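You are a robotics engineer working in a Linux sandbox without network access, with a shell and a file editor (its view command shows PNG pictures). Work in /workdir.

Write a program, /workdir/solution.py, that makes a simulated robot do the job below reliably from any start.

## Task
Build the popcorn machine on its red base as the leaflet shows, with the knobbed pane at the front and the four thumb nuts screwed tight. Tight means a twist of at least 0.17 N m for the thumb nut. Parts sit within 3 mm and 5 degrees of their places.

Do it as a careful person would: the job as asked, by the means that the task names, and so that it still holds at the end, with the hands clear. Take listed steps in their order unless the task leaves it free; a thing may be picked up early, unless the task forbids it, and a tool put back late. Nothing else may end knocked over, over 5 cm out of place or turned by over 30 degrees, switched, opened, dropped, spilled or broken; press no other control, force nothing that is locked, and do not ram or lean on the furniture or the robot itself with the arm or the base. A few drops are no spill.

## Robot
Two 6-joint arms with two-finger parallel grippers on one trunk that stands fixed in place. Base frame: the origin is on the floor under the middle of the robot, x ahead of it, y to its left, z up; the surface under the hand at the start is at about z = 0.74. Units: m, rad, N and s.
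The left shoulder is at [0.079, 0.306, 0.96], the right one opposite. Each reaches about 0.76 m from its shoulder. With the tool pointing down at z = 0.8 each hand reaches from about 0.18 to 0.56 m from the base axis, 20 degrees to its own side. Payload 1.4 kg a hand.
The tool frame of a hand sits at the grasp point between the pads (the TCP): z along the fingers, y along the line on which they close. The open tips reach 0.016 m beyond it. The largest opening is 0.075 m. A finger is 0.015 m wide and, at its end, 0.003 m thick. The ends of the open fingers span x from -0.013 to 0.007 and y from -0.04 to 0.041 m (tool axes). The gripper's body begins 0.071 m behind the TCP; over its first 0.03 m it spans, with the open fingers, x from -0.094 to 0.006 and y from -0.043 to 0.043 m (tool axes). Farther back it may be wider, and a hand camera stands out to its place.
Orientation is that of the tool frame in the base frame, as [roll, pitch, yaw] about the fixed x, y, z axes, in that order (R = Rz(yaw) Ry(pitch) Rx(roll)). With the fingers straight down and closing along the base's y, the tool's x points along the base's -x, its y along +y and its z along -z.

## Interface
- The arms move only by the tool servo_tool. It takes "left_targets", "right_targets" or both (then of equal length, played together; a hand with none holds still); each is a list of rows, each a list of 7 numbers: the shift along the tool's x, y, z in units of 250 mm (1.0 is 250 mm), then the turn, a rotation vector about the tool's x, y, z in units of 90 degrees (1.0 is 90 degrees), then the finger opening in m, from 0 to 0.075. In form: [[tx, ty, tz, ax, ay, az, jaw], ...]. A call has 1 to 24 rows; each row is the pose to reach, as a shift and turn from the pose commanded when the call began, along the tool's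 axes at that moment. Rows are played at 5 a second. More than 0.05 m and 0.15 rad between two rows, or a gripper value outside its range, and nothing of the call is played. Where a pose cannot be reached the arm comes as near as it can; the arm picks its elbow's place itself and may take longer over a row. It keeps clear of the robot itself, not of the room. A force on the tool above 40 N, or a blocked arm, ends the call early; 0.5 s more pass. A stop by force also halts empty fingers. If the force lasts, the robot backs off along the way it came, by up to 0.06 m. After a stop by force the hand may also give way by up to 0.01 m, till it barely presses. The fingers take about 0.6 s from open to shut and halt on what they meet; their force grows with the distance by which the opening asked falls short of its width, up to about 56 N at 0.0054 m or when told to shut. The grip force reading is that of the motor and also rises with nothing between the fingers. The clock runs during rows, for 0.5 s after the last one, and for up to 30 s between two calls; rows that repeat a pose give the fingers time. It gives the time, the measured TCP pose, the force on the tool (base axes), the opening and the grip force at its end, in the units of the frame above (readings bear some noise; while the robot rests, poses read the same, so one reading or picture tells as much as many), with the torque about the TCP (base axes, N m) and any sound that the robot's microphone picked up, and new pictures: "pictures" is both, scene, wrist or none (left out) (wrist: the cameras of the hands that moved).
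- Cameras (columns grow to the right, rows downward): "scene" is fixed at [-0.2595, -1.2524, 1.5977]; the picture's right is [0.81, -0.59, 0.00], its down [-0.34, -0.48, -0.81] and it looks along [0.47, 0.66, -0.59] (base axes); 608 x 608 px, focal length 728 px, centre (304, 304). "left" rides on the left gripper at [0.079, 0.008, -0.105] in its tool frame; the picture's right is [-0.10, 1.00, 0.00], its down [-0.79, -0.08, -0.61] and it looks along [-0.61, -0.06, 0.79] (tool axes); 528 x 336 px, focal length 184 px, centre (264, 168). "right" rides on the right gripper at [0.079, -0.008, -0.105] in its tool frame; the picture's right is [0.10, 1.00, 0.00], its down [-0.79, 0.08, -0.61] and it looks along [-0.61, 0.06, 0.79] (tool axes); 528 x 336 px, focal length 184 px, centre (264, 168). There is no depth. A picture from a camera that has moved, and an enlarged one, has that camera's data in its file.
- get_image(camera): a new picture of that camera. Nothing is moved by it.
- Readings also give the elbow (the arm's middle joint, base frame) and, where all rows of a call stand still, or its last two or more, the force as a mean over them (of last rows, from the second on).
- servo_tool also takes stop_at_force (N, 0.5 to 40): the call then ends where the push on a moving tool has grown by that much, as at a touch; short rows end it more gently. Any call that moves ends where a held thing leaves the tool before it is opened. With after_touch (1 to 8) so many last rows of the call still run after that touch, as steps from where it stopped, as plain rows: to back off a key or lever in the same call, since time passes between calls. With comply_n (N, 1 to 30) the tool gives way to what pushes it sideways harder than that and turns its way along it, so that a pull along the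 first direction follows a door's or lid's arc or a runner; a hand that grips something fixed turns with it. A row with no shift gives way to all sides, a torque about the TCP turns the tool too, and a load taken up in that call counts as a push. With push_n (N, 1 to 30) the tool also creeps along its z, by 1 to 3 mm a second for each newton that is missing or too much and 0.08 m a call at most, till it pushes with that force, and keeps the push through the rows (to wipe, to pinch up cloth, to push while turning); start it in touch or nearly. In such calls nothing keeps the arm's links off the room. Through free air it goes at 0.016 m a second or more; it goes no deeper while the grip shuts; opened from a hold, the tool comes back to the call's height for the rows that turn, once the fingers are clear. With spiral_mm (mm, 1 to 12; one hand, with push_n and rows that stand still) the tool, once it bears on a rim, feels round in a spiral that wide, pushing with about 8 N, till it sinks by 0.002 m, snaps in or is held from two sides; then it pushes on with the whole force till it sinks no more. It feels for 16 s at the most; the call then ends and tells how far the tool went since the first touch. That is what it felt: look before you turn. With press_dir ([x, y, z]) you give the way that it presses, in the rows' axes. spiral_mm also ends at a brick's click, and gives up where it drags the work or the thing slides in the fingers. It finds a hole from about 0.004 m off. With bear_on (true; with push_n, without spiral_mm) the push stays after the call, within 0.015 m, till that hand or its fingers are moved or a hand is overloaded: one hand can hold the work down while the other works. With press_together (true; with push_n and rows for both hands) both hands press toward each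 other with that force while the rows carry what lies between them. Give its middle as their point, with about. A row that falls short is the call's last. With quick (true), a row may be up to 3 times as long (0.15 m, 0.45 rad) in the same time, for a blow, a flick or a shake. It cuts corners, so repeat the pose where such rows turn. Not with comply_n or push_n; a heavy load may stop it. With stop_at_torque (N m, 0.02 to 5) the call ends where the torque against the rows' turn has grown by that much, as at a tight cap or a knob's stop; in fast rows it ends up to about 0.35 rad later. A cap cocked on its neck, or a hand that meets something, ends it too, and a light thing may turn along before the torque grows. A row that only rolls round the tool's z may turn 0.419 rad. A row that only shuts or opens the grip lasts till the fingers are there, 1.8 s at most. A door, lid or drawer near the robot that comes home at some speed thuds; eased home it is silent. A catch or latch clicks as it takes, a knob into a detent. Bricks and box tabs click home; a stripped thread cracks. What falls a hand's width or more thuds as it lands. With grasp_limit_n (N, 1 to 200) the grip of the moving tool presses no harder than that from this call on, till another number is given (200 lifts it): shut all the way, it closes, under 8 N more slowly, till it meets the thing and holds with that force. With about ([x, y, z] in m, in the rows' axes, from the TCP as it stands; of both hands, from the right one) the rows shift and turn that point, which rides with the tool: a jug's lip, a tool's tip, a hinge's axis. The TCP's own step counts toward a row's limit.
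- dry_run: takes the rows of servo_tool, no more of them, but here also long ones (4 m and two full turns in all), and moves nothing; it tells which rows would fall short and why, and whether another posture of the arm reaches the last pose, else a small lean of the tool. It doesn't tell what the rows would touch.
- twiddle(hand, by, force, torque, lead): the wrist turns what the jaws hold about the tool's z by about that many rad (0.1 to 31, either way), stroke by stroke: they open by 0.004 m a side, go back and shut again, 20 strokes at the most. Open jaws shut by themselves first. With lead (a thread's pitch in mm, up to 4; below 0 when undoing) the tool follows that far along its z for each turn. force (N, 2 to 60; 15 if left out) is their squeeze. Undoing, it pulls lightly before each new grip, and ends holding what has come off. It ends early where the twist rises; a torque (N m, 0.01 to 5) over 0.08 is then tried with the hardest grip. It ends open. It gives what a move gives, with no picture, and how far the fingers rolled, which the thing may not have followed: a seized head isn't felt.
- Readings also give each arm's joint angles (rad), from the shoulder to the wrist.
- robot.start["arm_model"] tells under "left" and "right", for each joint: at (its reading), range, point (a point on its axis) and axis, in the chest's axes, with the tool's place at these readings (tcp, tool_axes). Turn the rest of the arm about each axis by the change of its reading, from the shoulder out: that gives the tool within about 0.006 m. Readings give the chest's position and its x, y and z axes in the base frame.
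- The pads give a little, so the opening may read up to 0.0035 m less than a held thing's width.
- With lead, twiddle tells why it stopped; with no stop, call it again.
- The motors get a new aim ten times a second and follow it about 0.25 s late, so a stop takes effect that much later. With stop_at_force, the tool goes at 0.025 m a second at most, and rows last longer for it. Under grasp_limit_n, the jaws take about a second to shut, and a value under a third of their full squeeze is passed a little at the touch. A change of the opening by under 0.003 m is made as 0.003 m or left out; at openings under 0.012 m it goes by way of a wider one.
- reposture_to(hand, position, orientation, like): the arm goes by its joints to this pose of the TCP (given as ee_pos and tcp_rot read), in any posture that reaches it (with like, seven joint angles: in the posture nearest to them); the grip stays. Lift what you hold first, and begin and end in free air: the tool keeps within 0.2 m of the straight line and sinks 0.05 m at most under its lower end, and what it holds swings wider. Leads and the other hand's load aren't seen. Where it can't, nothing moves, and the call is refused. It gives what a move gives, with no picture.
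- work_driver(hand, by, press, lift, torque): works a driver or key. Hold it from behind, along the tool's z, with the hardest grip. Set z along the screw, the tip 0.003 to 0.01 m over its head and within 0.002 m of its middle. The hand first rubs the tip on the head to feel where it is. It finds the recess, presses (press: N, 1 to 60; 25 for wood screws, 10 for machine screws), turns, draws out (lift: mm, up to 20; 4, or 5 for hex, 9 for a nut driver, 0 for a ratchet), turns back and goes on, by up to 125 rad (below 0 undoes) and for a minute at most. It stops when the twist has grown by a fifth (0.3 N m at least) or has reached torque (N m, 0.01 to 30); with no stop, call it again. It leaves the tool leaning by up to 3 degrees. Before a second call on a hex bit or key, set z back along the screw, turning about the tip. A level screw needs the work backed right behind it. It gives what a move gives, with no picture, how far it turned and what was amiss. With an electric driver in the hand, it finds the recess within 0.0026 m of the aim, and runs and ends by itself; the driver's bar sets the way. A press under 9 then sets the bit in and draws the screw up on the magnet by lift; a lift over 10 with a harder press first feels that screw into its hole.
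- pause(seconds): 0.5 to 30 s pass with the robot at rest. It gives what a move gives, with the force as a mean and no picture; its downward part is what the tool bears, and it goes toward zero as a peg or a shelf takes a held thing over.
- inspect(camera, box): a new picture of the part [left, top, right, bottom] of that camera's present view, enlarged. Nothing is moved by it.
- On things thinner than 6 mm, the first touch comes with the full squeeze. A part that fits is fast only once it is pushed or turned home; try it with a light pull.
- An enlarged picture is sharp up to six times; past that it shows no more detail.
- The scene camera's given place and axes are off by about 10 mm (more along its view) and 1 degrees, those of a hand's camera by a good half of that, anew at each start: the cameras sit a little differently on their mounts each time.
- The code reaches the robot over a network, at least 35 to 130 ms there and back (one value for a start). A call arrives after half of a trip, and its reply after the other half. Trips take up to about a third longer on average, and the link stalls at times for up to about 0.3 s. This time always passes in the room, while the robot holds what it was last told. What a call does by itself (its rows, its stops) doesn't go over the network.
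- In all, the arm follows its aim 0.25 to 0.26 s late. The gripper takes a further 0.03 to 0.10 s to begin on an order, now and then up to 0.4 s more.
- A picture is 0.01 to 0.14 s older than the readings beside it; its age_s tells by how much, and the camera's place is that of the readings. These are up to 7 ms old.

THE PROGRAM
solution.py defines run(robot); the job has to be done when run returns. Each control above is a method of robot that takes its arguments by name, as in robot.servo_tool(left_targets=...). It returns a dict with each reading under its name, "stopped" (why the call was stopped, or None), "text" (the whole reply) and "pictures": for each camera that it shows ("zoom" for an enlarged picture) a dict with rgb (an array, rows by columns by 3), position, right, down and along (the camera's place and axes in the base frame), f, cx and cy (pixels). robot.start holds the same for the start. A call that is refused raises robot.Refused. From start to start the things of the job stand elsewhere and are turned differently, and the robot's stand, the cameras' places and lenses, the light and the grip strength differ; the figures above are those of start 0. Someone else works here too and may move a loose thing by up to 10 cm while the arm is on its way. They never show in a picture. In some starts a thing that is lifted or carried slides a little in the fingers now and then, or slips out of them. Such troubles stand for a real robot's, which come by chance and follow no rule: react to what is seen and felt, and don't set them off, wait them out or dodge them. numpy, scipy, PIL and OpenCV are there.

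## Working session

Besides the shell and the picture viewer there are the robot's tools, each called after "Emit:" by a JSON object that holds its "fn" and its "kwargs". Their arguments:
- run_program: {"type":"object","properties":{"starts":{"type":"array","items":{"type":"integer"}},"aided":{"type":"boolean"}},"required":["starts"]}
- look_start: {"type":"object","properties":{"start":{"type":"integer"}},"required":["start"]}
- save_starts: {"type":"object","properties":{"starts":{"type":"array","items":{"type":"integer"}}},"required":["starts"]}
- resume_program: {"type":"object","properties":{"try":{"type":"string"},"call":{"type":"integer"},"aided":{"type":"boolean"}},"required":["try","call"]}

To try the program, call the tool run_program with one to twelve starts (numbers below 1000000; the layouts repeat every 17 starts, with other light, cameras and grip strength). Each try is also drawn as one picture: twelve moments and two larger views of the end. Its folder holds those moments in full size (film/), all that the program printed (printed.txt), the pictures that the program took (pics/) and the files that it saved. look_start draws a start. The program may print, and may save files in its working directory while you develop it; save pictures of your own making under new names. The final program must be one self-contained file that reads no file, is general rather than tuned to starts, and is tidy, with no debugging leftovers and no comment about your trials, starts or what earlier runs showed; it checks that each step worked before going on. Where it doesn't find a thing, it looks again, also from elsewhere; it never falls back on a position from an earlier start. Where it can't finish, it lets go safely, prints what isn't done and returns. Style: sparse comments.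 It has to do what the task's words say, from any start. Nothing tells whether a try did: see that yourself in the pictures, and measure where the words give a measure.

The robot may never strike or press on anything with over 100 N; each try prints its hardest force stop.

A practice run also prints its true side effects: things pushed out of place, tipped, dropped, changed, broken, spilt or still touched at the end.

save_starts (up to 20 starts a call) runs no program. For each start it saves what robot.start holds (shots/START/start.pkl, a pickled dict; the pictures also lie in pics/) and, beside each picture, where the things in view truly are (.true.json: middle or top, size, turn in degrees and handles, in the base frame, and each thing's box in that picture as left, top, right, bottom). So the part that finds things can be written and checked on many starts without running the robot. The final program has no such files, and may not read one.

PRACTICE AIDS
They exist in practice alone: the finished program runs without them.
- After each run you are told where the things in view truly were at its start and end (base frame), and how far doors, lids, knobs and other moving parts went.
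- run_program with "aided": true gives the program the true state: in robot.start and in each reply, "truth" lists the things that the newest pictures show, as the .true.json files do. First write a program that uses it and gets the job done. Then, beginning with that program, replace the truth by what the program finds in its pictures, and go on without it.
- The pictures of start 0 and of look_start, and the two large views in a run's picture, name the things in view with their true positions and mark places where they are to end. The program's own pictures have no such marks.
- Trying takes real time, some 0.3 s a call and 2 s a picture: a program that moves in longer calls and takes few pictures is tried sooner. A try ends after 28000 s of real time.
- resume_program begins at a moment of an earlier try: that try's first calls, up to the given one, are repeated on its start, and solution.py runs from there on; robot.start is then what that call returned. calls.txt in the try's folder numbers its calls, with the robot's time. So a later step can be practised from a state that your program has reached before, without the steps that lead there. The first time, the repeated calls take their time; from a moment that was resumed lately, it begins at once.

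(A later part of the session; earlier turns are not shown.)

```bash
cd /workdir && cp -r src/* src_bak11/ 2>/dev/null; mv src_bak11 src_bak12; rmdir src_bak10 src_bak9 src_bak8 2>/dev/null; cp solution.py tmp/solution_035.py; cat src/64_kinds.py src/70_scene.py src/74_handling.py
```

```text
# ---------------------------------------------------------------- the parts and where to grip them

def degrees(first, last, step):
    return np.radians(np.arange(first, last + 1e-6, step))


def astride(top, heading, tilt):
    """Tool poses at the top of a round thing, drawn back as they lean so that the pads stay on it."""
    return tool(top - turn(2, heading) @ X * 0.013 * (tilt[:, None] - 0.2).clip(0), heading, tilt)


def round_grips(z, tilts):
    heading, tilt = grid(degrees(0, 345, 15), tilts)
    return astride(z * MM * Z, heading, tilt), 0.3 * abs(tilt - 0.15)


def flat_grips(points, tilts, headings=(0, PI)):
    index, heading, tilt = grid(range(len(points)), headings, tilts)
    points = np.array(points, float)[index.astype(int)]
    return tool(points[:, :3] * MM, heading, tilt), points[:, 3] + 0.3 * abs(tilt - 0.1)


def wall_grips(radius, z, angles, tilts, cost=0.0):
    poses, costs = flat_grips([(0, radius, z, cost)], tilts)
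    return (upright((0, 0, 0), angles)[:, None] @ poses).reshape(-1, 4, 4), np.tile(costs, len(angles))


def joined(*families):
    return tuple(np.concatenate(column) for column in zip(*families))


def toppled(shape, tilt):
    """The pose of a shape that has tipped by this angle and rests over the origin."""
    hull = shape.hull @ turn(0, tilt).T
    return pose(-np.r_[(hull.min(0) + hull.max(0))[:2] / 2, hull[:, 2].min()], turn(0, tilt))


class Kind:
    """A shape, its level that shows best from above, grips with their costs and the width they close on, and how it may fall."""

    def __init__(self, shape, level, width, grips, floor=0.0, squeeze=200, falls=()):
        self.shape, self.level, self.width, self.floor = shape, level * MM, width * MM, floor * MM
        self.falls = [toppled(shape, np.radians(tilt)) for tilt in falls]
        self.grips, self.costs = grips
        self.opening, self.least = min(self.width + 0.018, OPEN), max(self.width - 0.0065, 0.0008)
        self.squeeze, self.passable = squeeze, level > 60 and width < 5


def plate_grips(a, z, lower):
    """Grips on the top edge of an upright plate, and on its sides at these heights."""
    top = [(x, 0, z, abs(x) / 250) for x in np.linspace(12 - a / 2, a / 2 - 12, 7)]
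    sides = [flat_grips([(x, 0, low, 0.4) for low in lower], degrees(45, 105, 15), [heading])
             for x, heading in ((10 - a / 2, 0), (a / 2 - 10, PI))]
    return joined(flat_grips(top, degrees(-30, 70, 10)), *sides)


def pane_kind(a, knob=False):
    return Kind(pane_shape(a, knob), 129, 3, plate_grips(a, 119, (70, 95, 115)))


def socket_grips():
    walls = [([(i * 94.1, j * 65, -8, 0) for i, j in CORNERS], (-PI / 2, PI / 2)), ([(i * 80, j * 79.1, -8, 0) for i, j in CORNERS], (0, PI))]
    poses, costs = joined(*(flat_grips(points, degrees(14, 34, 10), headings) for points, headings in walls))
    return poses @ pose((-0.0005, 0, -0.016)), costs


def post_grips():
    """Grips across a standing post, and shallow ones for a post that lies on the table."""
    headings = degrees(0, 270, 90)
    shallow, costs = joined(flat_grips([(0, 0, z, 1.5) for z in (60, 80, 100, 120, 140)], degrees(40, 100, 10), headings),
                            flat_grips([(0, 0, z, 2.5) for z in (15, 35)], degrees(70, 130, 15), headings))
    return joined(flat_grips([(0, 0, z, abs(z - 130) / 500) for z in (70, 100, 130, 150)], degrees(-30, 100, 10), headings),
                  (shallow @ pose(-0.0095 * Z), costs))


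TILTS = degrees(-20, 50, 10)
KINDS = {
    'base': Kind(base_shape(), 50, 7.8, socket_grips(), floor=50),
    'pan': Kind(pan_shape(), 20, 3, joined(wall_grips(47.5, 22, np.array([0, PI]), TILTS),
                                           wall_grips(62.5, 22, np.array([1, 3]) * PI / 2, TILTS, 0.2))),
    'heater': Kind(heater_shape(), 22, 51, round_grips(20, TILTS)),
    'pot': Kind(pot_shape(), 48, 4, wall_grips(42.5, 48, degrees(0, 345, 15), TILTS)),
    'stirrer': Kind(stirrer_shape(), 8, 18, round_grips(29, TILTS)),
    'lid': Kind(lid_shape(), 7, 21, round_grips(31, TILTS)),
    'post': Kind(post_shape(), 157, 20, post_grips(), falls=[90]),
    'narrow pane': pane_kind(118),
    'wide pane': pane_kind(148),
    'knobbed pane': pane_kind(148, True),
    'roof': Kind(roof_shape(), 8, 16, flat_grips([(x, -10, 27, abs(x) / 100) for x in (-20, 0, 20)], TILTS)),
    'nut': Kind(nut_shape(), 14, 24.6, round_grips(19.5, TILTS), falls=[90, 180]),
    'cup': Kind(cup_shape(), 42, 40, round_grips(44, TILTS), squeeze=12, falls=[67, 107]),
    'sign': Kind(sign_shape(), 62, 4, plate_grips(110, 56, [48])),
}
RACKS = (
    ('pane rack', pane_rack(), 0.134, [('sign', (0, 0, 13)), ('knobbed pane', (0, 50, 5)), ('narrow pane', (0, 100, 5)),
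                                       ('narrow pane', (0, 150, 5)), ('wide pane', (0, 200, 5))]),
    ('post rack', post_rack(), 0.163, [('post', (0, y, 6)) for y in (-90, -30, 30, 90)]),
)


# ---------------------------------------------------------------- learning the scene

def viewpoints(arm, target, distance, heading, pitch, roll):
    """Tool poses from which the camera sees the target beside the fingers."""
    R = tool(np.zeros(3), heading, pitch, roll)[..., :3, :3]
    return pose(target - R @ (-np.sin(0.3), 0, np.cos(0.3)) * distance[:, None] - R @ arm.mount[:3, 3], R)


def bearing(arm, point):
    return np.arctan2(*(point - shoulder(arm.side))[1::-1])


class Scene(World):
    """Calibrates the arms and finds the parts."""

    def add(self, name, T):
        thing = Thing(name, KINDS[name].shape, T)
        thing.kind = KINDS[name]
        self.things.append(thing)
        return thing

    def named(self, name):
        return [thing for thing in self.things if thing.name == name]

    def rest(self, arm):
        q = inverse(tool(shoulder(arm.side) + (0.12, 0.2 * arm.side, 0.1), 1.03 * arm.side, 0.5), arm.side)[0]
        if norm(q - arm.q) > 0.1:
            self.travel(arm, q)

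    def sweep(self, arm, shift=0.0):
        """Pictures of the table from above, on this arm's side."""
        pictures, (width, height) = [], arm.view_size()
        if arm.jaw < OPEN and not arm.held:
            arm.grip(OPEN)
        for heading in np.array((-0.15, -0.9) if arm is self.left else (-0.7, -0.1, 0.55)) + shift:
            for r, z, pitch in ((0.26, 1.0, 0.05), (0.32, 1.1, 0.45)):
                p = shoulder(arm.side) * (1, 1, 0) + turn(2, heading) @ (r, 0, z)
                T = tool(p + np.arange(0, 0.12, 0.02)[:, None] * Z, heading, pitch + np.arange(6) * 0.12)
                q, room = inverse(T, arm.side)
                usable = np.flatnonzero((room > 0.03) & (self.clearance(arm, q, OPEN) > 0.025))
                if len(usable):
                    self.travel(arm, q[usable[0]])
                    pictures += [arm.photo([left * width, 0, (left + 0.5) * width, height / 2]) for left in (0.04, 0.46)]
        return pictures

    def finger_pictures(self, arm):
        width, height = arm.view_size()
        pictures = []
        for jaw in (0, OPEN):
            arm.grip(jaw, 7)
            pictures.append(arm.photo([0.3 * width, 0.3 * height, 0.7 * width, 0.7 * height]))
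        return pictures

    def circle_round(self, arm, T, count=10):
        """Pictures of the base from postures that differ as much as they can."""
        draw, target = self.random.uniform, T[:3, 3]
        q, room = arm.joints(viewpoints(arm, target, draw(0.24, 0.42, 3000), bearing(arm, target) + draw(-1.3, 1.3, 3000),
                                        draw(-0.2, 0.9, 3000), draw(-2, 2, 3000)))
        q = q[room > 0.15][:300]
        q = q[self.clearance(arm, q, OPEN) > 0.03]
        chosen, pictures = list(q[:1]), []
        while 0 < len(chosen) < count:
            chosen.append(q[norm((q[:, None] - chosen) * (3, 1, 1, 1, 1.3, 0.7), axis=2).min(1).argmax()])
        while chosen:
            try:
                self.travel(arm, chosen.pop(int(norm(arm.q - chosen, axis=1).argmin())))
                pictures.append(arm.close_up(target + grid((-0.12, 0.12), (-0.12, 0.12), (-0.02, 0.02)).T))
            except Trouble:
                continue
        self.rest(arm)
        return pictures

    def calibrate(self, T, mounts):
        """Work out both arms' errors from views of the base; gives the base's pose and those views."""
        arms, shape = [self.left, self.right], KINDS['base'].shape
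        pictures = [picture for arm in arms for picture in self.circle_round(arm, T)]
        for spread, reach in ((spread_of(20, 40), 100), (spread_of(4, 10), 30), (spread_of(3, 10), 15)):
            sightings = []
            for picture in pictures:
                picture.place()
                seen, score, information, _ = fit([(shape, picture, hand_screen(picture))], T, spread, reach)
                if score > 0.5:
                    sightings.append((picture, seen, information))
            if len(sightings) < 6:
                raise Trouble('the base was not seen often enough')
            T, misfits = solve_arms(arms, mounts, sightings, T, self.table)
        if min(sum(p.arm is arm and m < 6 for (p, _, _), m in zip(sightings, misfits)) for arm in arms) < 7:
            raise Trouble('the views of the base disagree')
        return T, pictures

    def facing(self, T, pictures):
        """The base's pose, turned so that the label is at its front."""
        redness = []
        for way in (1, -1):
            points, scores = apply(T, grid((-70, -40, 30, 75), [-83.5 * way], (-10, -36)).T * MM), [0.5]
            for picture in pictures:
                picture.place()
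                if unit(picture.T[:3, 3] - points.mean(0)) @ T[:3, 1] * way < -0.15:
                    seen = picture.shows(points, hand_screen(picture))
                    scores += list(colour_scores(picture, picture.project(points)[None])[0, seen, 0])
            redness.append(np.mean(scores))
        return T @ upright((0, 0, 0), PI * (redness[0] > redness[1]))

    def learn(self):
        arms, mounts = (self.left, self.right), {}
        self.things = [Thing('unseen', Shape().block(700, 1800, 0, 190), pose((0.6, 0, self.table)))]
        for arm in arms:
            self.rest(arm)
        for attempt in range(3):
            pictures = []
            for arm in arms:
                own = self.sweep(arm, 0.15 * attempt * (-1) ** attempt)
                arm.grey, pictures = table_grey(own, self.table), pictures + own
                mount, score = find_mount(self.finger_pictures(arm))
                if score > 0.6:
                    arm.mount = mounts[arm] = mount
                self.rest(arm)
            unseen, self.things = self.things, []
            try:
                score, T = Survey(self, [p for p in pictures if p.arm is self.right]).find(KINDS['base'], ROUGH)
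                self.things = unseen
                if not score:
                    raise Trouble('the base was not found')
                T, views = self.calibrate(T, mounts)
                self.table, self.things = T[2, 3] - BASE_TOP, []
                self.base = self.add('base', self.facing(T, pictures + views))
                self.take_stock(Survey(self, pictures))
                return
            except Trouble as trouble:
                print('Looking again:', trouble)
                self.things = unseen
        raise Trouble('not all parts were found')

    def take_stock(self, survey):
        for name, rack, level, slots in RACKS:
            whole = Shape(rack.period).add(rack)
            for kind, at in slots:
                whole.add(KINDS[kind].shape, pose(np.array(at) * MM))
            rough = survey.find(Kind(whole, level / MM, 0, (None, None)))[1]
            starts = rough @ pose(grid((-15, -7.5, 0, 7.5, 15), (-7.5, 0, 7.5), [0]).T * MM)
            score, T = max((survey.judge(whole, start) for start in starts), key=lambda r: r[0])
            if score < 0.2:
                raise Trouble('the %s was not found' % name)
            self.things.append(Thing(name, rack, T))
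            for kind, at in slots:
                self.add(kind, T @ pose(np.array(at) * MM))
        self.fence_leaflet(survey)
        for name in ('roof', 'pan', 'pot', 'lid', 'heater', 'cup', 'stirrer', 'nut', 'nut', 'nut', 'nut'):
            score, T = survey.find(KINDS[name])
            if score < 0.25:
                raise Trouble('the %s was not found' % name)
            self.add(name, T)
        parts = [thing for thing in self.things if thing.kind]
        self.table_edge = min(apply(part.pose(), part.shape.hull)[:, 0].min() for part in parts) - 0.01

    def fence_leaflet(self, survey):
        """The leaflet on its stand shows as a large, pale, printed patch at the back."""
        layers = survey.map(0.008)
        pale = (layers[..., 2 + COLOURS.index('cream')] > 0.7) & (survey.cells[..., 0] > 0.55)
        pale = cv2.morphologyEx(cv2.morphologyEx(np.uint8(pale), cv2.MORPH_OPEN, np.ones((3, 3))), cv2.MORPH_CLOSE, np.ones((9, 9)))
        count, labels, stats, _ = cv2.connectedComponentsWithStats(pale)
        patches = [labels == k for k in range(1, count) if stats[k, cv2.CC_STAT_AREA] * CELL ** 2 > 0.012 and stats[k, cv2.CC_STAT_WIDTH] * CELL > 0.25]
        for patch in sorted(patches, key=lambda patch: -norm(layers[patch, :2], axis=1).sum()):
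            points = survey.cells[patch]
            front, (right, left) = np.percentile(points[:, 0], 2), np.percentile(points[:, 1], (1, 99))
            fence = Thing('leaflet', Shape(), pose((front, (left + right) / 2, self.table)))
            for k in range(4):
                fence.shape.block(200, (left - right) / MM, 0, 70 + 60 * k, (100 + 25 * k, 0))
            log('leaflet', fence.pose()[:3, 3] * 1000, round(norm(layers[patch, :2], axis=1).sum()), min(fence.distance(thing.points()).min() for thing in self.things))
            if min(fence.distance(thing.points()).min() for thing in self.things) > 0:
                return self.things.append(fence)


# ---------------------------------------------------------------- looking, picking up and putting down

STEADY = spread_of(3, 4)
NUDGED = spread_of((6, 6, 2), (6, 6, 80))
GRIPPED = spread_of((4, 0.8, 4), (12, 80, 12))
LIFT, BACK = 0.04, 0.055


def up(height):
    return pose(np.asarray(height)[..., None] * Z)


def spun(angle):
    return upright((0, 0, 0), angle)


def turned(T, period):
    """All poses that are as good as T for a shape with this symmetry."""
    return T @ spun(np.arange(0, 2 * PI - 1e-6, period or PI / 12))


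def around(point, size):
    return point + grid(*[(-size, size)] * 3).T


def in_hand(thing):
    """Where a held thing is expected, centred and square between the pads, and how far it may be from there."""
    hand, pinch = thing.carrier.pose(), thing.local @ thing.grip
    T = hand @ pose(-pinch[1, 3] * Y) @ about(pinch[:3, 3], np.cross(pinch[:3, 1], Y)) @ thing.local
    carry = lever(T[:3, 3] - hand[:3, 3]) @ np.kron(np.eye(2), hand[:3, :3])
    return T, carry @ GRIPPED @ carry.T + spread_of(0, (0, 0, 150 * (thing.name == 'stirrer')))


def slips(thing):
    """Poses to which a held thing may have slid or swung between the pads."""
    hand = thing.carrier.pose()
    return [up(-drop) @ about(hand[:3, 3], swing * hand[:3, 1]) @ in_hand(thing)[0]
            for swing in (0, 0.2, -0.2, 0.45, -0.45) for drop in (0.008, 0.016, 0.024, 0.034) if drop < thing.shape.hull[:, 2].max() / 2]


def edge_on(thing, eyes):
    """How much too flat an angle these eyes have on a plate, to make it out."""
    ways = unit(apply(inv(thing.pose()), eyes) - thing.shape.hull.mean(0))
    return (0.55 - abs(ways[..., 1])).clip(0) * bool(thing.kind and thing.kind.passable)


def cheapest(costs, count):
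    return np.unravel_index(np.argsort(costs, None)[:min(count, np.isfinite(costs).sum())], costs.shape)


def taking(T, grips):
    at = T @ grips
    return np.stack([at @ up(-BACK), at @ up(-BACK / 2), at, up(LIFT) @ at], -3)


def giving(T, grips, depth):
    at = T @ grips
    return np.stack([up(depth + 0.02) @ at, up(depth / 2) @ at, at, at @ up(-0.035)], -3)


class Handling(Scene):
    """Looks at single parts, picks them up and lets them go."""

    def match(self, views, prior, spread, others=()):
        """The best fit near the prior, or else near other poses; None if the pictures do not show the thing."""
        best, bar = None, -1
        starts = [prior, prior, *nudge(prior, self.random.multivariate_normal(np.zeros(6), spread, 3)), *others]
        for k, T in enumerate(starts):
            found = fit(views, T, spread, 50) if k else fit(views, T, spread / 4, 20)
            worth = merit(found, prior if k < 5 else T, spread) - 0.04 * (k > 0) - 0.04 * (k >= 5)
            if worth > bar and found[1] > 0.38 and colour_match(views[0], found[0]) > 0.1:
                best, bar = found, worth
            if k and best and best[1] > 0.62:
                break
        seen(views, (best or found)[0], prior, best[1] if best else 0)
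        return best

    def blind(self, arm, thing):
        return edge_on(thing, (arm.pose() @ arm.mount)[:3, 3]) > 0.33

    def look(self, arm, thing, spread=NUDGED):
        """Move the thing's estimate to where the arm's camera shows it; False if it does not."""
        if self.blind(arm, thing):
            return False
        pictures, prior, others = [arm.close_up(thing.points(0.015))], thing.pose(), ()
        if isinstance(thing.carrier, Arm):
            prior, spread = in_hand(thing)
            spread, others = spread + (arm is not thing.carrier) * 2 * STEADY, slips(thing)
        found = self.match(self.views(thing.shape, pictures, thing), prior, spread, others)
        if found:
            thing.put(found[0], thing.carrier)
        return bool(found)

    def view(self, arm, thing, points, distance=0.24, across=0 * Z, ahead=()):
        """Take the camera to where it looks down on points of a thing, across a given line and out of the other arm's way."""
        draw, target, screens = self.random.uniform, points.mean(0), self.screens(arm, thing)
        pitch, far = draw(-0.4, 1.0, 3000), draw(0.95, 2.0, 3000) ** 2
        T = viewpoints(arm, target, far * distance, bearing(arm, target) + draw(-1.2, 1.2, 3000), pitch, draw(-0.8, 0.8, 3000))
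        q, eyes = arm.joints(T)[0], (T @ arm.mount)[:, :3, 3]
        costs = 0.5 * (self.effort(arm, T[:, None]) + pitch) + 0.2 * norm(q - arm.q, axis=1) + 1.5 * far
        costs += 2 * (unit(eyes - target) @ across) ** 2 + 6 * edge_on(thing, eyes + thing.points().mean(0) - target)
        (ranked,), best = cheapest(costs, 3000), []
        while len(ranked) and len(best) < 60:
            some, ranked = ranked[:100], ranked[100:]
            balls = arm.balls(q[some], arm.jaw)
            room = np.min([self.apart(arm, *balls, theirs) for theirs in (self.other(arm).q, *ahead)], 0)
            best += list(some[(self.clearance(arm, q[some], arm.jaw) > 0.035) & (room > 0.055)])
        if not best:
            raise Trouble('no view for the %s arm' % arm.name)
        hidden = np.array([1 - unhidden(points, eye, screens).mean() for eye in eyes[best]])
        k = np.argmin(costs[best] + 3 * hidden + draw(0, self.doubt, len(best)))
        log('view', arm.name, *(round(float(v[k]), 2) for v in (far[best] * distance, pitch[best], hidden, edge_on(thing, eyes[best]))))
        self.travel(arm, q[best[k]])

    def effort(self, arm, tools):
        """How awkward each run of tool poses is; infinite if out of reach."""
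        q, room = arm.joints(tools)
        room = room.min(-1)
        return np.where(room > 0.03, 0.05 / room.clip(0.01) + 0.08 * (q[..., 4:] ** 2).sum(-1).mean(-1), np.inf)

    def crowding(self, arm, tools, jaw, skip=(), extra=()):
        """A cost for each run of tool poses that passes close to things; infinite if the hand would touch."""
        q, least = arm.joints(tools)[0], np.zeros(0)
        if len(q):
            least = self.clearance(arm, q.reshape(-1, 6), jaw, skip, partner=False, extra=extra).reshape(q.shape[:-1]).min(-1)
        return np.where(least > 0.0002, 0.002 / (least.clip(0) + 0.003), np.inf)

    def grasp(self, arm, thing, grip):
        """Close the hand on a thing, with the tool at this pose in the thing's frame."""
        kind = thing.kind
        arm.jaw = kind.opening
        near = inv(grip) @ up(0.018) @ grip if thing is self.base else up(-0.018)
        stages = (up(-BACK), NUDGED), (near, STEADY + NUDGED / 16)
        if kind.passable:
            self.view(arm, thing, thing.points()[::6], 0.2)
            if not self.look(arm, thing, NUDGED + spread_of(0, 15)):
                raise Lost(thing)
        self.travel(arm, arm.joints(thing.pose() @ grip @ up(-BACK))[0])
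        for standoff, spread in stages:
            arm.reach(thing.pose() @ grip @ standoff, 0.004)
            if kind.passable:
                continue
            before = thing.pose()
            if not self.look(arm, thing, spread):
                arm.line(before @ grip @ up(-BACK))
                raise Lost(thing)
            if norm(diff(thing.pose() @ grip, before @ grip)[:3]) > 0.003:
                arm.reach(thing.pose() @ grip @ standoff, 0.004)
        arm.reach(thing.pose() @ grip, 0.0025, 0.006)
        arm.grip(0, 6, grasp_limit_n=kind.squeeze)
        log('gap', thing.name, round(arm.gap * 1000, 1))
        if not kind.least < arm.gap < kind.width + 0.004:
            arm.grip(kind.opening)
            arm.line(arm.pose() @ up(-BACK))
            raise Lost(thing)
        thing.put(thing.pose(), arm)
        thing.grip, arm.held = grip, thing
        thing.put(in_hand(thing)[0], arm)

    def check_hold(self, arm):
        """See how the thing lies in the hand; True if it has shifted there."""
        thing, before = arm.held, arm.held.pose()
        self.look(arm, thing)
        return norm(diff(thing.pose(), before)[:3]) > 0.005

    def pick(self, arm, thing, grip, lift=LIFT):
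        """Grasp a thing and lift it; where it sticks fast, it is let go again."""
        self.rest(self.other(arm))
        if arm.held is thing:
            return
        carrier = thing.carrier
        self.grasp(arm, thing, grip)
        thing.home = thing.pose()
        for _ in range(3):
            try:
                arm.reach(up(lift) @ thing.home @ inv(thing.local), 0.005)
            except Trouble:
                if not arm.held or (thing.pose() - thing.home)[2, 3] > 0.025:
                    raise
                arm.line(thing.home @ inv(thing.local), 0.004)
                self.let_go(arm, carrier)
                raise Lost(thing)
            if not self.check_hold(arm):
                break

    def let_go(self, arm, carrier=None, slack=0.01, back=0.035):
        thing = arm.held
        if thing.carrier is arm:
            thing.put(thing.pose(), carrier)
        arm.held, arm.sag = None, 0 * arm.sag
        arm.send([arm.q] * 4, arm.gap + slack)
        arm.line(arm.pose() @ up(-back))

    def set_down(self, arm, T):
        thing = arm.held
        self.travel(arm, arm.joints(up(LIFT) @ T @ inv(thing.local))[0])
        self.check_hold(arm)
        arm.reach(up(0.01) @ T @ inv(thing.local), 0.003)
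        arm.line(up(-0.002) @ T @ inv(thing.local), 0.004, force=-1.5 * Z, at=thing.local[:3, 3])
        self.let_go(arm, slack=0.02, back=BACK)
        thing.put(pose((thing.pose() - T)[:3, 3] * (1, 1, 0)) @ T)
```

```bash
cd /workdir && cat src/76_moving.py
```

```text
# ---------------------------------------------------------------- bringing things within reach

TRAIL = 0.19
TUMBLERS = ('nut', 'cup')


def ball_gap(first, second):
    return (cdist(first[0], second[0]) - first[1][:, None] - second[1]).min()


@functools.cache
def hand_gaps(kind):
    """Least distance between the hands, for each pair of a left and a right grip on the same thing."""
    left, right = hand_balls(kind.opening, 1), hand_balls(kind.opening, -1)
    theirs = apply(kind.grips, right[:, :3]).reshape(-1, 3)
    return np.array([((cdist(mine, theirs) - left[:, 3:]).min(0).reshape(-1, len(right)) - right[:, 3]).min(1)
                     for mine in apply(kind.grips, left[:, :3])])


class Moving(Handling):
    """Chooses grips, passes parts from hand to hand and draws heavy things nearer."""

    drags = 0

    def brushed(self):
        """Loose things that the fingers may push aside to get at a fallen part, once gentler ways have failed."""
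        return [nut for nut in self.named('nut') if not nut.fitted and self.doubt > 0.3]

    def take_costs(self, arm, thing, wanted=0.0):
        """For each grip, the cost of taking the thing from where it is."""
        kind = thing.kind
        if isinstance(thing.carrier, Arm):
            apart = norm(diff(kind.grips, inv(thing.local)) * (1, 1, 1, 0.1, 0.1, 0.1), axis=1)
            return np.where((apart == apart.min()) & (arm is thing.carrier), 0, np.inf)
        runs = taking(thing.pose(), kind.grips)
        costs = self.effort(arm, runs) + kind.costs + self.random.uniform(0, self.doubt, len(runs))
        usable = np.isfinite(costs + wanted)
        costs[usable] += self.crowding(arm, runs[usable, :3], kind.opening, [thing] * (thing is self.base) + self.brushed() * int(thing.lies()))
        return costs

    def give_costs(self, thing, goals, depth, wanted=0.0):
        """For each grip, the cost of fitting the thing with the right hand, and the best of the goals."""
        kind = thing.kind
        runs = giving(self.base.pose() @ goals[:, None], kind.grips, depth)
        rough = self.effort(self.right, runs) + kind.costs
        costs = np.full(rough.shape, np.inf)
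        best = cheapest(rough + wanted, 600)
        for k in set(best[0]):
            mine = best[1][best[0] == k]
            ghost, jaw = Thing(thing.name, thing.shape, goals[k], self.base), kind.width + 0.01
            costs[k, mine] = rough[k, mine] + np.maximum(self.crowding(self.right, runs[k, mine, :2], jaw, [thing]),
                                                         self.crowding(self.right, runs[k, mine, 2:], jaw, [thing], [ghost]))
        return costs.min(0), goals[costs.argmin(0)]

    def fetch(self, thing, goals, depth, dislike=0.0):
        """Get the thing into the right hand, held so that it can be fitted; gives the goal to use."""
        kind, right = thing.kind, self.right
        if thing.lies() and thing.name in TUMBLERS:
            self.turn_over(thing)
            raise Lost(thing)
        for relays in range(3):
            take = self.take_costs(right, thing)
            give, goal = self.give_costs(thing, goals, depth, take + dislike)
            give = give + dislike
            cost, grips, meetings = (take + give).min(), [(take + give).argmin()], []
            log('direct', thing.name, cost.round(2))
            if cost > 1.6 + relays + self.doubt + 9 * (thing.carrier is self.base):
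                ideal, ideal_goal = self.give_costs(thing, goals, depth, dislike)
                ideal = ideal + dislike
                plan = self.plan_passes(thing, take, ideal) if kind.passable else self.plan_relay(thing, ideal)
                if not plan and thing.lies() and kind.falls:
                    plan = self.plan_relay(thing, np.where((kind.costs > 1) & (kind.grips[:, 2, 2] < -0.45), 0, np.inf), rest=kind.falls[0])
                if plan and plan[0] < cost + 0.6:
                    if not kind.passable:
                        self.relay(thing, *plan[1:])
                        continue
                    (cost, grips, meetings), goal = plan, ideal_goal
            if not np.isfinite(cost):
                break
            lift = depth + 0.02 if thing.carrier is self.base else LIFT
            self.pick(self.left if len(meetings) == 1 else right, thing, kind.grips[grips[0]], lift)
            for grip, meeting in zip(grips[1:], meetings):
                self.hand_over(thing, meeting, kind.grips[grip])
            return goal[grips[-1]]
        raise Trouble('the %s could not be brought within reach' % thing.name)

    def plan_passes(self, thing, take_right, give):
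        """Cost, grips and meeting poses for getting a thing to the right hand by way of the left."""
        kind, arms = thing.kind, (self.left, self.right)
        x, y, z, yaw, roll = grid((0.33, 0.42), (-0.02, 0.07), (0.23, 0.3), degrees(0, 340, 20), (-PI / 2, 0, PI / 2))
        meetings = pose(np.c_[x, y, self.table + z], turn(2, yaw) @ turn(0, roll)) @ up(-kind.level / 2)
        points = apply(meetings, thing.shape.hull)
        meetings = meetings[np.min([other.distance(points).min(1) for other in self.things if other is not thing], 0) > 0.035]
        left, right = (np.float32(self.effort(arm, taking(meetings[:, None], kind.grips)[..., (0, 2), :, :])) for arm in arms)
        gaps, take_left, checked = hand_gaps(kind), self.take_costs(self.left, thing), {}
        pairs = np.array([(column[:, None] + right).min(0) for column in left.T]) + kind.costs[:, None]
        pairs = 0.5 * pairs + np.where(gaps > 0.01, (0.006 + 0.02 * self.doubt) / gaps.clip(0.001), np.inf)

        def meet(i, j):
            for m in cheapest(left[:, i] + right[:, j], 25)[0]:
                angles = [arm.joints(run[:3])[0] for arm, run in zip(arms, taking(meetings[m], kind.grips[[i, j]]))]
                balls = [[arm.balls(q, kind.opening) for q in run] for arm, run in zip(arms, angles)]
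                if (min(ball_gap(balls[0][a], balls[1][b]) for a, b in ((2, 2), (2, 1), (1, 2), (2, 0), (0, 2))) > 0.01
                        and min(self.clearance(arm, q, kind.opening, [thing], partner=False).min() for arm, q in zip(arms, angles)) > 0.025):
                    return meetings[m]
            pairs[i, j] = np.inf

        for _ in range(60):
            second_hand = (pairs + take_right).min(1) + 0.5
            total = np.minimum(take_left, second_hand)[:, None] + pairs + give
            i, j = np.unravel_index(total.argmin(), total.shape)
            if not np.isfinite(total[i, j]):
                break
            steps = [(i, (pairs[i] + take_right).argmin())] * int(second_hand[i] < take_left[i]) + [(i, j)]
            checked.update({pair: meet(*pair) for pair in steps if pair not in checked})
            if all(checked[pair] is not None for pair in steps):
                log('pass', total[i, j].round(2), [(round(gaps[p] * 1000), checked[p][:3, 3] * 1000, kind.grips[p[0]][:3, 3] * 1000, kind.grips[p[0]][:3, 2], kind.grips[p[1]][:3, 3] * 1000, kind.grips[p[1]][:3, 2]) for p in steps])
                return total[i, j], [pair[1] for pair in steps[:-1]] + [i, j], [checked[pair] for pair in steps]
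        return None

    def hand_over(self, thing, meeting, grip):
        giver = thing.carrier
        taker = self.other(giver)
        self.travel(giver, giver.joints(meeting @ inv(thing.local))[0])
        giver.reach(meeting @ inv(thing.local), 0.005)
        self.grasp(taker, thing, grip)
        self.let_go(giver)
        self.rest(giver)

    def free_places(self, thing, radius, keep_off=()):
        """Places on the table, near the right arm, with room for a thing; and the room to spare."""
        draw = self.random.uniform
        points = np.c_[draw(self.table_edge + radius + 0.01, 0.62, 6000), draw(-0.7, 0.15, 6000), [self.table + 0.01] * 6000]
        room = np.min([other.distance(points) for other in (*self.things, *keep_off) if other is not thing], 0) - radius
        (free,) = cheapest(np.where(room > 0.014, draw(size=6000), np.inf), 1500)
        return points[free] - 0.01 * Z, room[free]

    def turn_over(self, thing):
        """Pinch a toppled part across its axis, tip it toward upright as far as the hand can, and let it settle."""
        kind, T, draw, plans = thing.kind, thing.pose(), self.random, []
        pinch = apply(T, (kind.level - 0.005) * Z)
        takes = tool(pinch, *grid(degrees(0, 355, 5), np.radians((-28, -20, -10, 0, 10, 20, 35, 40, 44)))) @ up(-0.0115)
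        grips = inv(thing.local)[None] if isinstance(thing.carrier, Arm) else inv(T) @ takes[abs(takes[:, :3, 1] @ T[:3, 2]) < 0.1 + 0.2 * self.doubt]
        places, room = self.free_places(thing, 0.02)
        for arm in [thing.carrier] if isinstance(thing.carrier, Arm) else (self.right, self.left):
            runs = taking(T, grips)
            take = np.zeros(1) if arm.held is thing else self.effort(arm, runs)
            usable = np.isfinite(take) & (arm.held is not thing)
            take[usable] += 0.1 * self.crowding(arm, runs[usable, :3], kind.opening, self.brushed())
            k = draw.choice(np.argsort(take)[:max(np.isfinite(take).sum(), 1)], 20000)
            at = draw.integers(len(places), size=len(k))
            ends = tool(places[at], draw.uniform(-PI, PI, len(k)), draw.choice((-0.66, -0.6, -0.4, 0.6, 0.76, 0.82), len(k)))
            ends = ends @ inv(grips[k])
            ends = up(self.table + 0.004 - apply(ends, thing.shape.hull)[..., 2].min(1)) @ ends
            costs = take[k] + 9 * np.arccos(ends[:, 2, 2]).clip(0.45) + 0.07 / room[at] + self.effort(arm, taking(ends, grips[k])[:, ::2])
            plans += [(costs[j] + 0.1 * self.crowding(arm, taking(ends[j], grips[k[j]])[None], kind.opening, [thing])[0], arm, grips[k[j]], ends[j])
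                      for j in cheapest(costs, 150)[0]]
        cost, *plan = min(plans, key=lambda plan: plan[0], default=[np.inf])
        if cost == np.inf:
            raise Lost(thing)
        log('turn over', plan[0].name, round(cost, 2), *np.degrees(np.arccos([T[2, 2], plan[2][2, 2], -(T @ plan[1])[2, 2], -(plan[2] @ plan[1])[2, 2]])).round(), plan[2][:3, 3] * 1000)
        self.relay(thing, *plan)
        thing.dropped = True

    def plan_relay(self, thing, give, keep_off=(), rest=np.eye(4)):
        """Cost, arm, grip and free place for setting a thing down where the right hand can take it well."""
        kind, draw, plans = thing.kind, self.random.uniform, []
        places, room = self.free_places(thing, norm(apply(rest, thing.shape.hull)[:, :2], axis=1).max(), keep_off)
        spots = upright(places, draw(-PI, PI, len(places))) @ rest
        (seconds,) = cheapest(give + draw(0, 0.15, len(give)), 24)
        onward = (self.effort(self.right, taking(spots[:, None], kind.grips[seconds])[..., 2:, :, :]) + give[seconds]).min(1, initial=np.inf)
        spots, rough = spots[np.isfinite(onward)], (onward + 0.01 / room.clip(0, 0.05))[np.isfinite(onward)]
        for arm in (self.right, self.left):
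            take = self.take_costs(arm, thing)
            (firsts,) = cheapest(take + draw(0, 0.15, len(take)), 16)
            runs = taking(spots[:, None], kind.grips[firsts])
            costs = self.effort(arm, runs[..., ::2, :, :]) + take[firsts] + rough[:, None]
            for s, k in zip(*cheapest(costs, 60)):
                plans.append((costs[s, k] + self.crowding(arm, runs[s, k:k + 1], kind.opening, [thing])[0], arm, kind.grips[firsts[k]], spots[s]))
        for cost, arm, grip, spot in sorted(plans, key=lambda plan: plan[0])[:30]:
            runs, ghost = taking(spot, kind.grips[seconds]), Thing(thing.name, thing.shape, spot)
            if np.isfinite(cost + (self.effort(self.right, runs) + self.crowding(self.right, runs[:, :3], kind.opening, [thing], [ghost, *keep_off])).min()):
                log('relay', thing.name, arm.name, cost.round(2), spot[:3, 3] * 1000, grip[:3, 3] * 1000, grip[:3, 2])
                return cost, arm, grip, spot
        return None

    def relay(self, thing, arm, grip, spot):
        self.pick(arm, thing, grip)
        self.set_down(arm, spot)

    def keep_in_reach(self, thing, goal, depth):
        """Move a part early if the frame, once it stands, would bar the way to it."""
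        kind, frame = thing.kind, Thing('frame', Shape().block(184, 154, 0, 150), np.eye(4), self.base)
        runs = taking(thing.pose(), kind.grips)
        if min((self.effort(arm, runs) + self.crowding(arm, runs, kind.opening, [thing], [frame])).min() for arm in (self.left, self.right)) > 0.5:
            ways = [*self.lane()[::2], *(pane.pose()[:2, 3] for pane in self.things if pane.kind and pane.kind.passable)]
            ways = [Thing('way', Shape().drum(160, 0, 160, 11), pose((*at, self.table))) for at in ways]
            plan = self.plan_relay(thing, self.give_costs(thing, turned(goal, thing.shape.period), depth)[0], [frame, *ways])
            if plan:
                self.relay(thing, *plan[1:])

    def misplacement(self, T):
        """How far a pose of the base is from those at which the right arm can do all the work; under 1 will do."""
        offset = T[..., :2, 3] - shoulder(-1)[:2]
        askew = abs(wrap(yaw_of(T) - np.arctan2(offset[..., 1], offset[..., 0])))
        lane = norm(T[..., None, :2, 3] - self.lane(), axis=-1).min(-1, initial=1)
        return np.max([abs(abs(askew - PI / 2) - PI / 4) / 0.2, 0.75 * (askew < PI / 2), abs(norm(offset, axis=-1) - 0.345) / 0.05,
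                       (self.table_edge + 0.115 - T[..., 0, 3]) / 0.045, (0.21 - lane) / 0.04], 0)

    def lane(self):
        """Places that the right arm has to pass to take panes that the left cannot reach."""
        points = np.zeros((0, 2))
        for thing in self.things:
            if thing.kind and thing.kind.passable and thing.carrier is None:
                runs = taking(thing.pose(), thing.kind.grips)
                if self.effort(self.left, runs).min() > 1:
                    wrist = apply(runs[self.effort(self.right, runs).argmin(), 0], -TIP)
                    points = np.r_[points, np.linspace(shoulder(-1), wrist, 20)[:, :2]]
        return points

    def plan_drag(self, count=4000, steps=24):
        """A grip on the base, and the poses through which it trails behind the hand."""
        base, arm, draw = self.base, self.right, self.random.uniform
        riders = [thing for thing in self.things if thing is base or thing.carrier is base]
        take = self.take_costs(arm, base)
        if not np.isfinite(take).any():
            raise Trouble('the base is out of reach')
        chosen = self.random.choice(cheapest(take, 12)[0], count)
        grips = base.kind.grips[chosen]
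        hitch = grips[:, :3, 3] * (1, 1, 0)
        length, swing = draw(0.03, 0.45, count), np.linspace(draw(-1.7, 1.7, count), draw(-1.7, 1.7, count), steps).T
        yaw = yaw_of(base.pose()) + np.c_[0 * length, np.cumsum(np.sin(swing), 1) * length[:, None] / steps / TRAIL]
        way = yaw[:, :-1] + np.arctan2(hitch[:, 1], hitch[:, 0])[:, None] + swing
        walked = np.cumsum(np.dstack([np.cos(way), np.sin(way), 0 * way]), 1) * length[:, None, None] / steps
        hand = apply(base.pose(), hitch)[:, None] + np.concatenate([0 * walked[:, :1], walked], 1)
        paths = upright(hand, yaw) @ pose(-hitch)[:, None]
        costs = 1.5 * self.misplacement(paths[:, -1]).clip(0.25) + length + 0.2 * (swing ** 2).mean(1) + 0.5 * take[chosen]
        (best,) = cheapest(costs, 150)
        paths, grips, costs = paths[best], grips[best], costs[best]
        costs += 0.5 * self.effort(arm, paths[:, ::3] @ grips[:, None]) + 20 * (self.table_edge + 0.07 - paths[..., 0, 3].min(1)).clip(0)
        loose = [thing for thing in self.things if thing.name in ('nut', 'cup', 'stirrer', 'lid') and thing not in riders]
        gaps = {thing: self.footprint_gap(paths, thing) for thing in self.things if thing not in riders}
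        for thing, gap in gaps.items():
            costs += 0.25 * (gap < 0.025) if thing in loose else (0.025 - gap[:]).clip(0) * 30 + 3 * (gap < min(0.004, self.footprint_gap(paths[:1, :1], thing)[0] - 0.001))
        (best,) = cheapest(costs, 25)
        runs = paths[best, ::4] @ grips[best, None]
        lead = pose(0.05 * unit((runs[:, -1] - runs[:, -2])[:, :3, 3])) @ runs[:, -1]
        costs = costs[best] + 0.5 * self.crowding(arm, runs, 0.008, riders + loose)
        costs += np.minimum(self.crowding(arm, lead[:, None], 0.008, self.things), 0.6)
        if not np.isfinite(costs).any():
            raise Trouble('no way was found to draw the base nearer')
        k = best[costs.argmin()]
        log('drag plan', costs.min().round(2), paths[k, -1][:3, 3] * 1000, self.misplacement(paths[k, -1]), [(t.name, (g[k] * 1000).round()) for t, g in gaps.items() if g[k] < 0.03])
        return grips[k], paths[k], [thing for thing in loose if gaps[thing][k] < 0.025]

    def footprint_gap(self, paths, thing):
        """For each path of the base, how near it comes to the thing, seen from above."""
        points = np.unique((thing.points()[::6, :2] / 0.004).round(), axis=0) * 0.004
        local = abs(apply(inv(paths[:, ::2]), np.c_[points, 0 * points[:, 0]])[..., :2]) - (0.098, 0.089)
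        return (norm(local.clip(0), axis=-1) + local.max(-1).clip(None, 0)).min((1, 2))

    def drag(self, grip, path):
        """Pinch the wall of a socket, take part of the weight and draw the base along."""
        arm, base, at = self.right, self.base, 0.012 * Z
        self.grasp(arm, base, grip)
        tools = up(0.002) @ path @ inv(path[0]) @ arm.pose()
        along = np.r_[0, np.cumsum(norm(np.diff(tools[:, :3, 3], axis=0), axis=1))]
        pull, done = np.zeros(3), 0
        for stroke in range(int(along[-1] / 0.015) + 8):
            done += norm(tools[done:done + 12, :2, 3] - arm.pose()[:2, 3], axis=1).argmin()
            twist = diff(arm.pose(), tools[done])[5]
            log('drag', done, pull, (diff(arm.pose(), tools[done]) * 1000), arm.gap)
            if along[-1] - along[done] < 0.004 or abs(twist) > 0.2 or arm.gap < 0.004:
                break
            pull = arm.force(at) * (1, 1, 0)
            pull = pull * min(1, 17 / (norm(pull) + 1e-6)) + Z * min(4 + 3 * stroke, 9)
            ahead = np.searchsorted(along, along[done] + 0.022).clip(0, len(along) - 1)
            if not arm.steer(between(tools[done], tools[ahead], 5), pull, at):
                break
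        arm.steer([arm.pose()] * 4, pull * np.linspace(0.75, 0, 4)[:, None], at)
        T = base.pose()
        self.let_go(arm)
        base.put(upright((*T[:2, 3], path[0, 2, 3]), yaw_of(T)))

    def bring_base(self):
        while self.misplacement(self.base.pose()) > 1 + 0.04 * self.drags:
            if self.drags > 15:
                raise Trouble('the base could not be drawn nearer')
            self.drags += 1
            grip, path, in_the_way = self.plan_drag()
            for thing in in_the_way:
                plan = self.plan_relay(thing, thing.kind.costs, [Thing('way', Shape().block(230, 210, -50, 0), T) for T in path[::4]])
                if plan:
                    self.relay(thing, *plan[1:])
            self.drag(grip, path)
            self.view(self.right, self.base, self.base.points(), 0.26)
            if not self.look(self.right, self.base, 4 * NUDGED):
                raise Lost(self.base)
            log('base', self.base.pose()[:3, 3] * 1000, self.misplacement(self.base.pose()), diff(self.base.pose(), path[-1]) * 1000)
```

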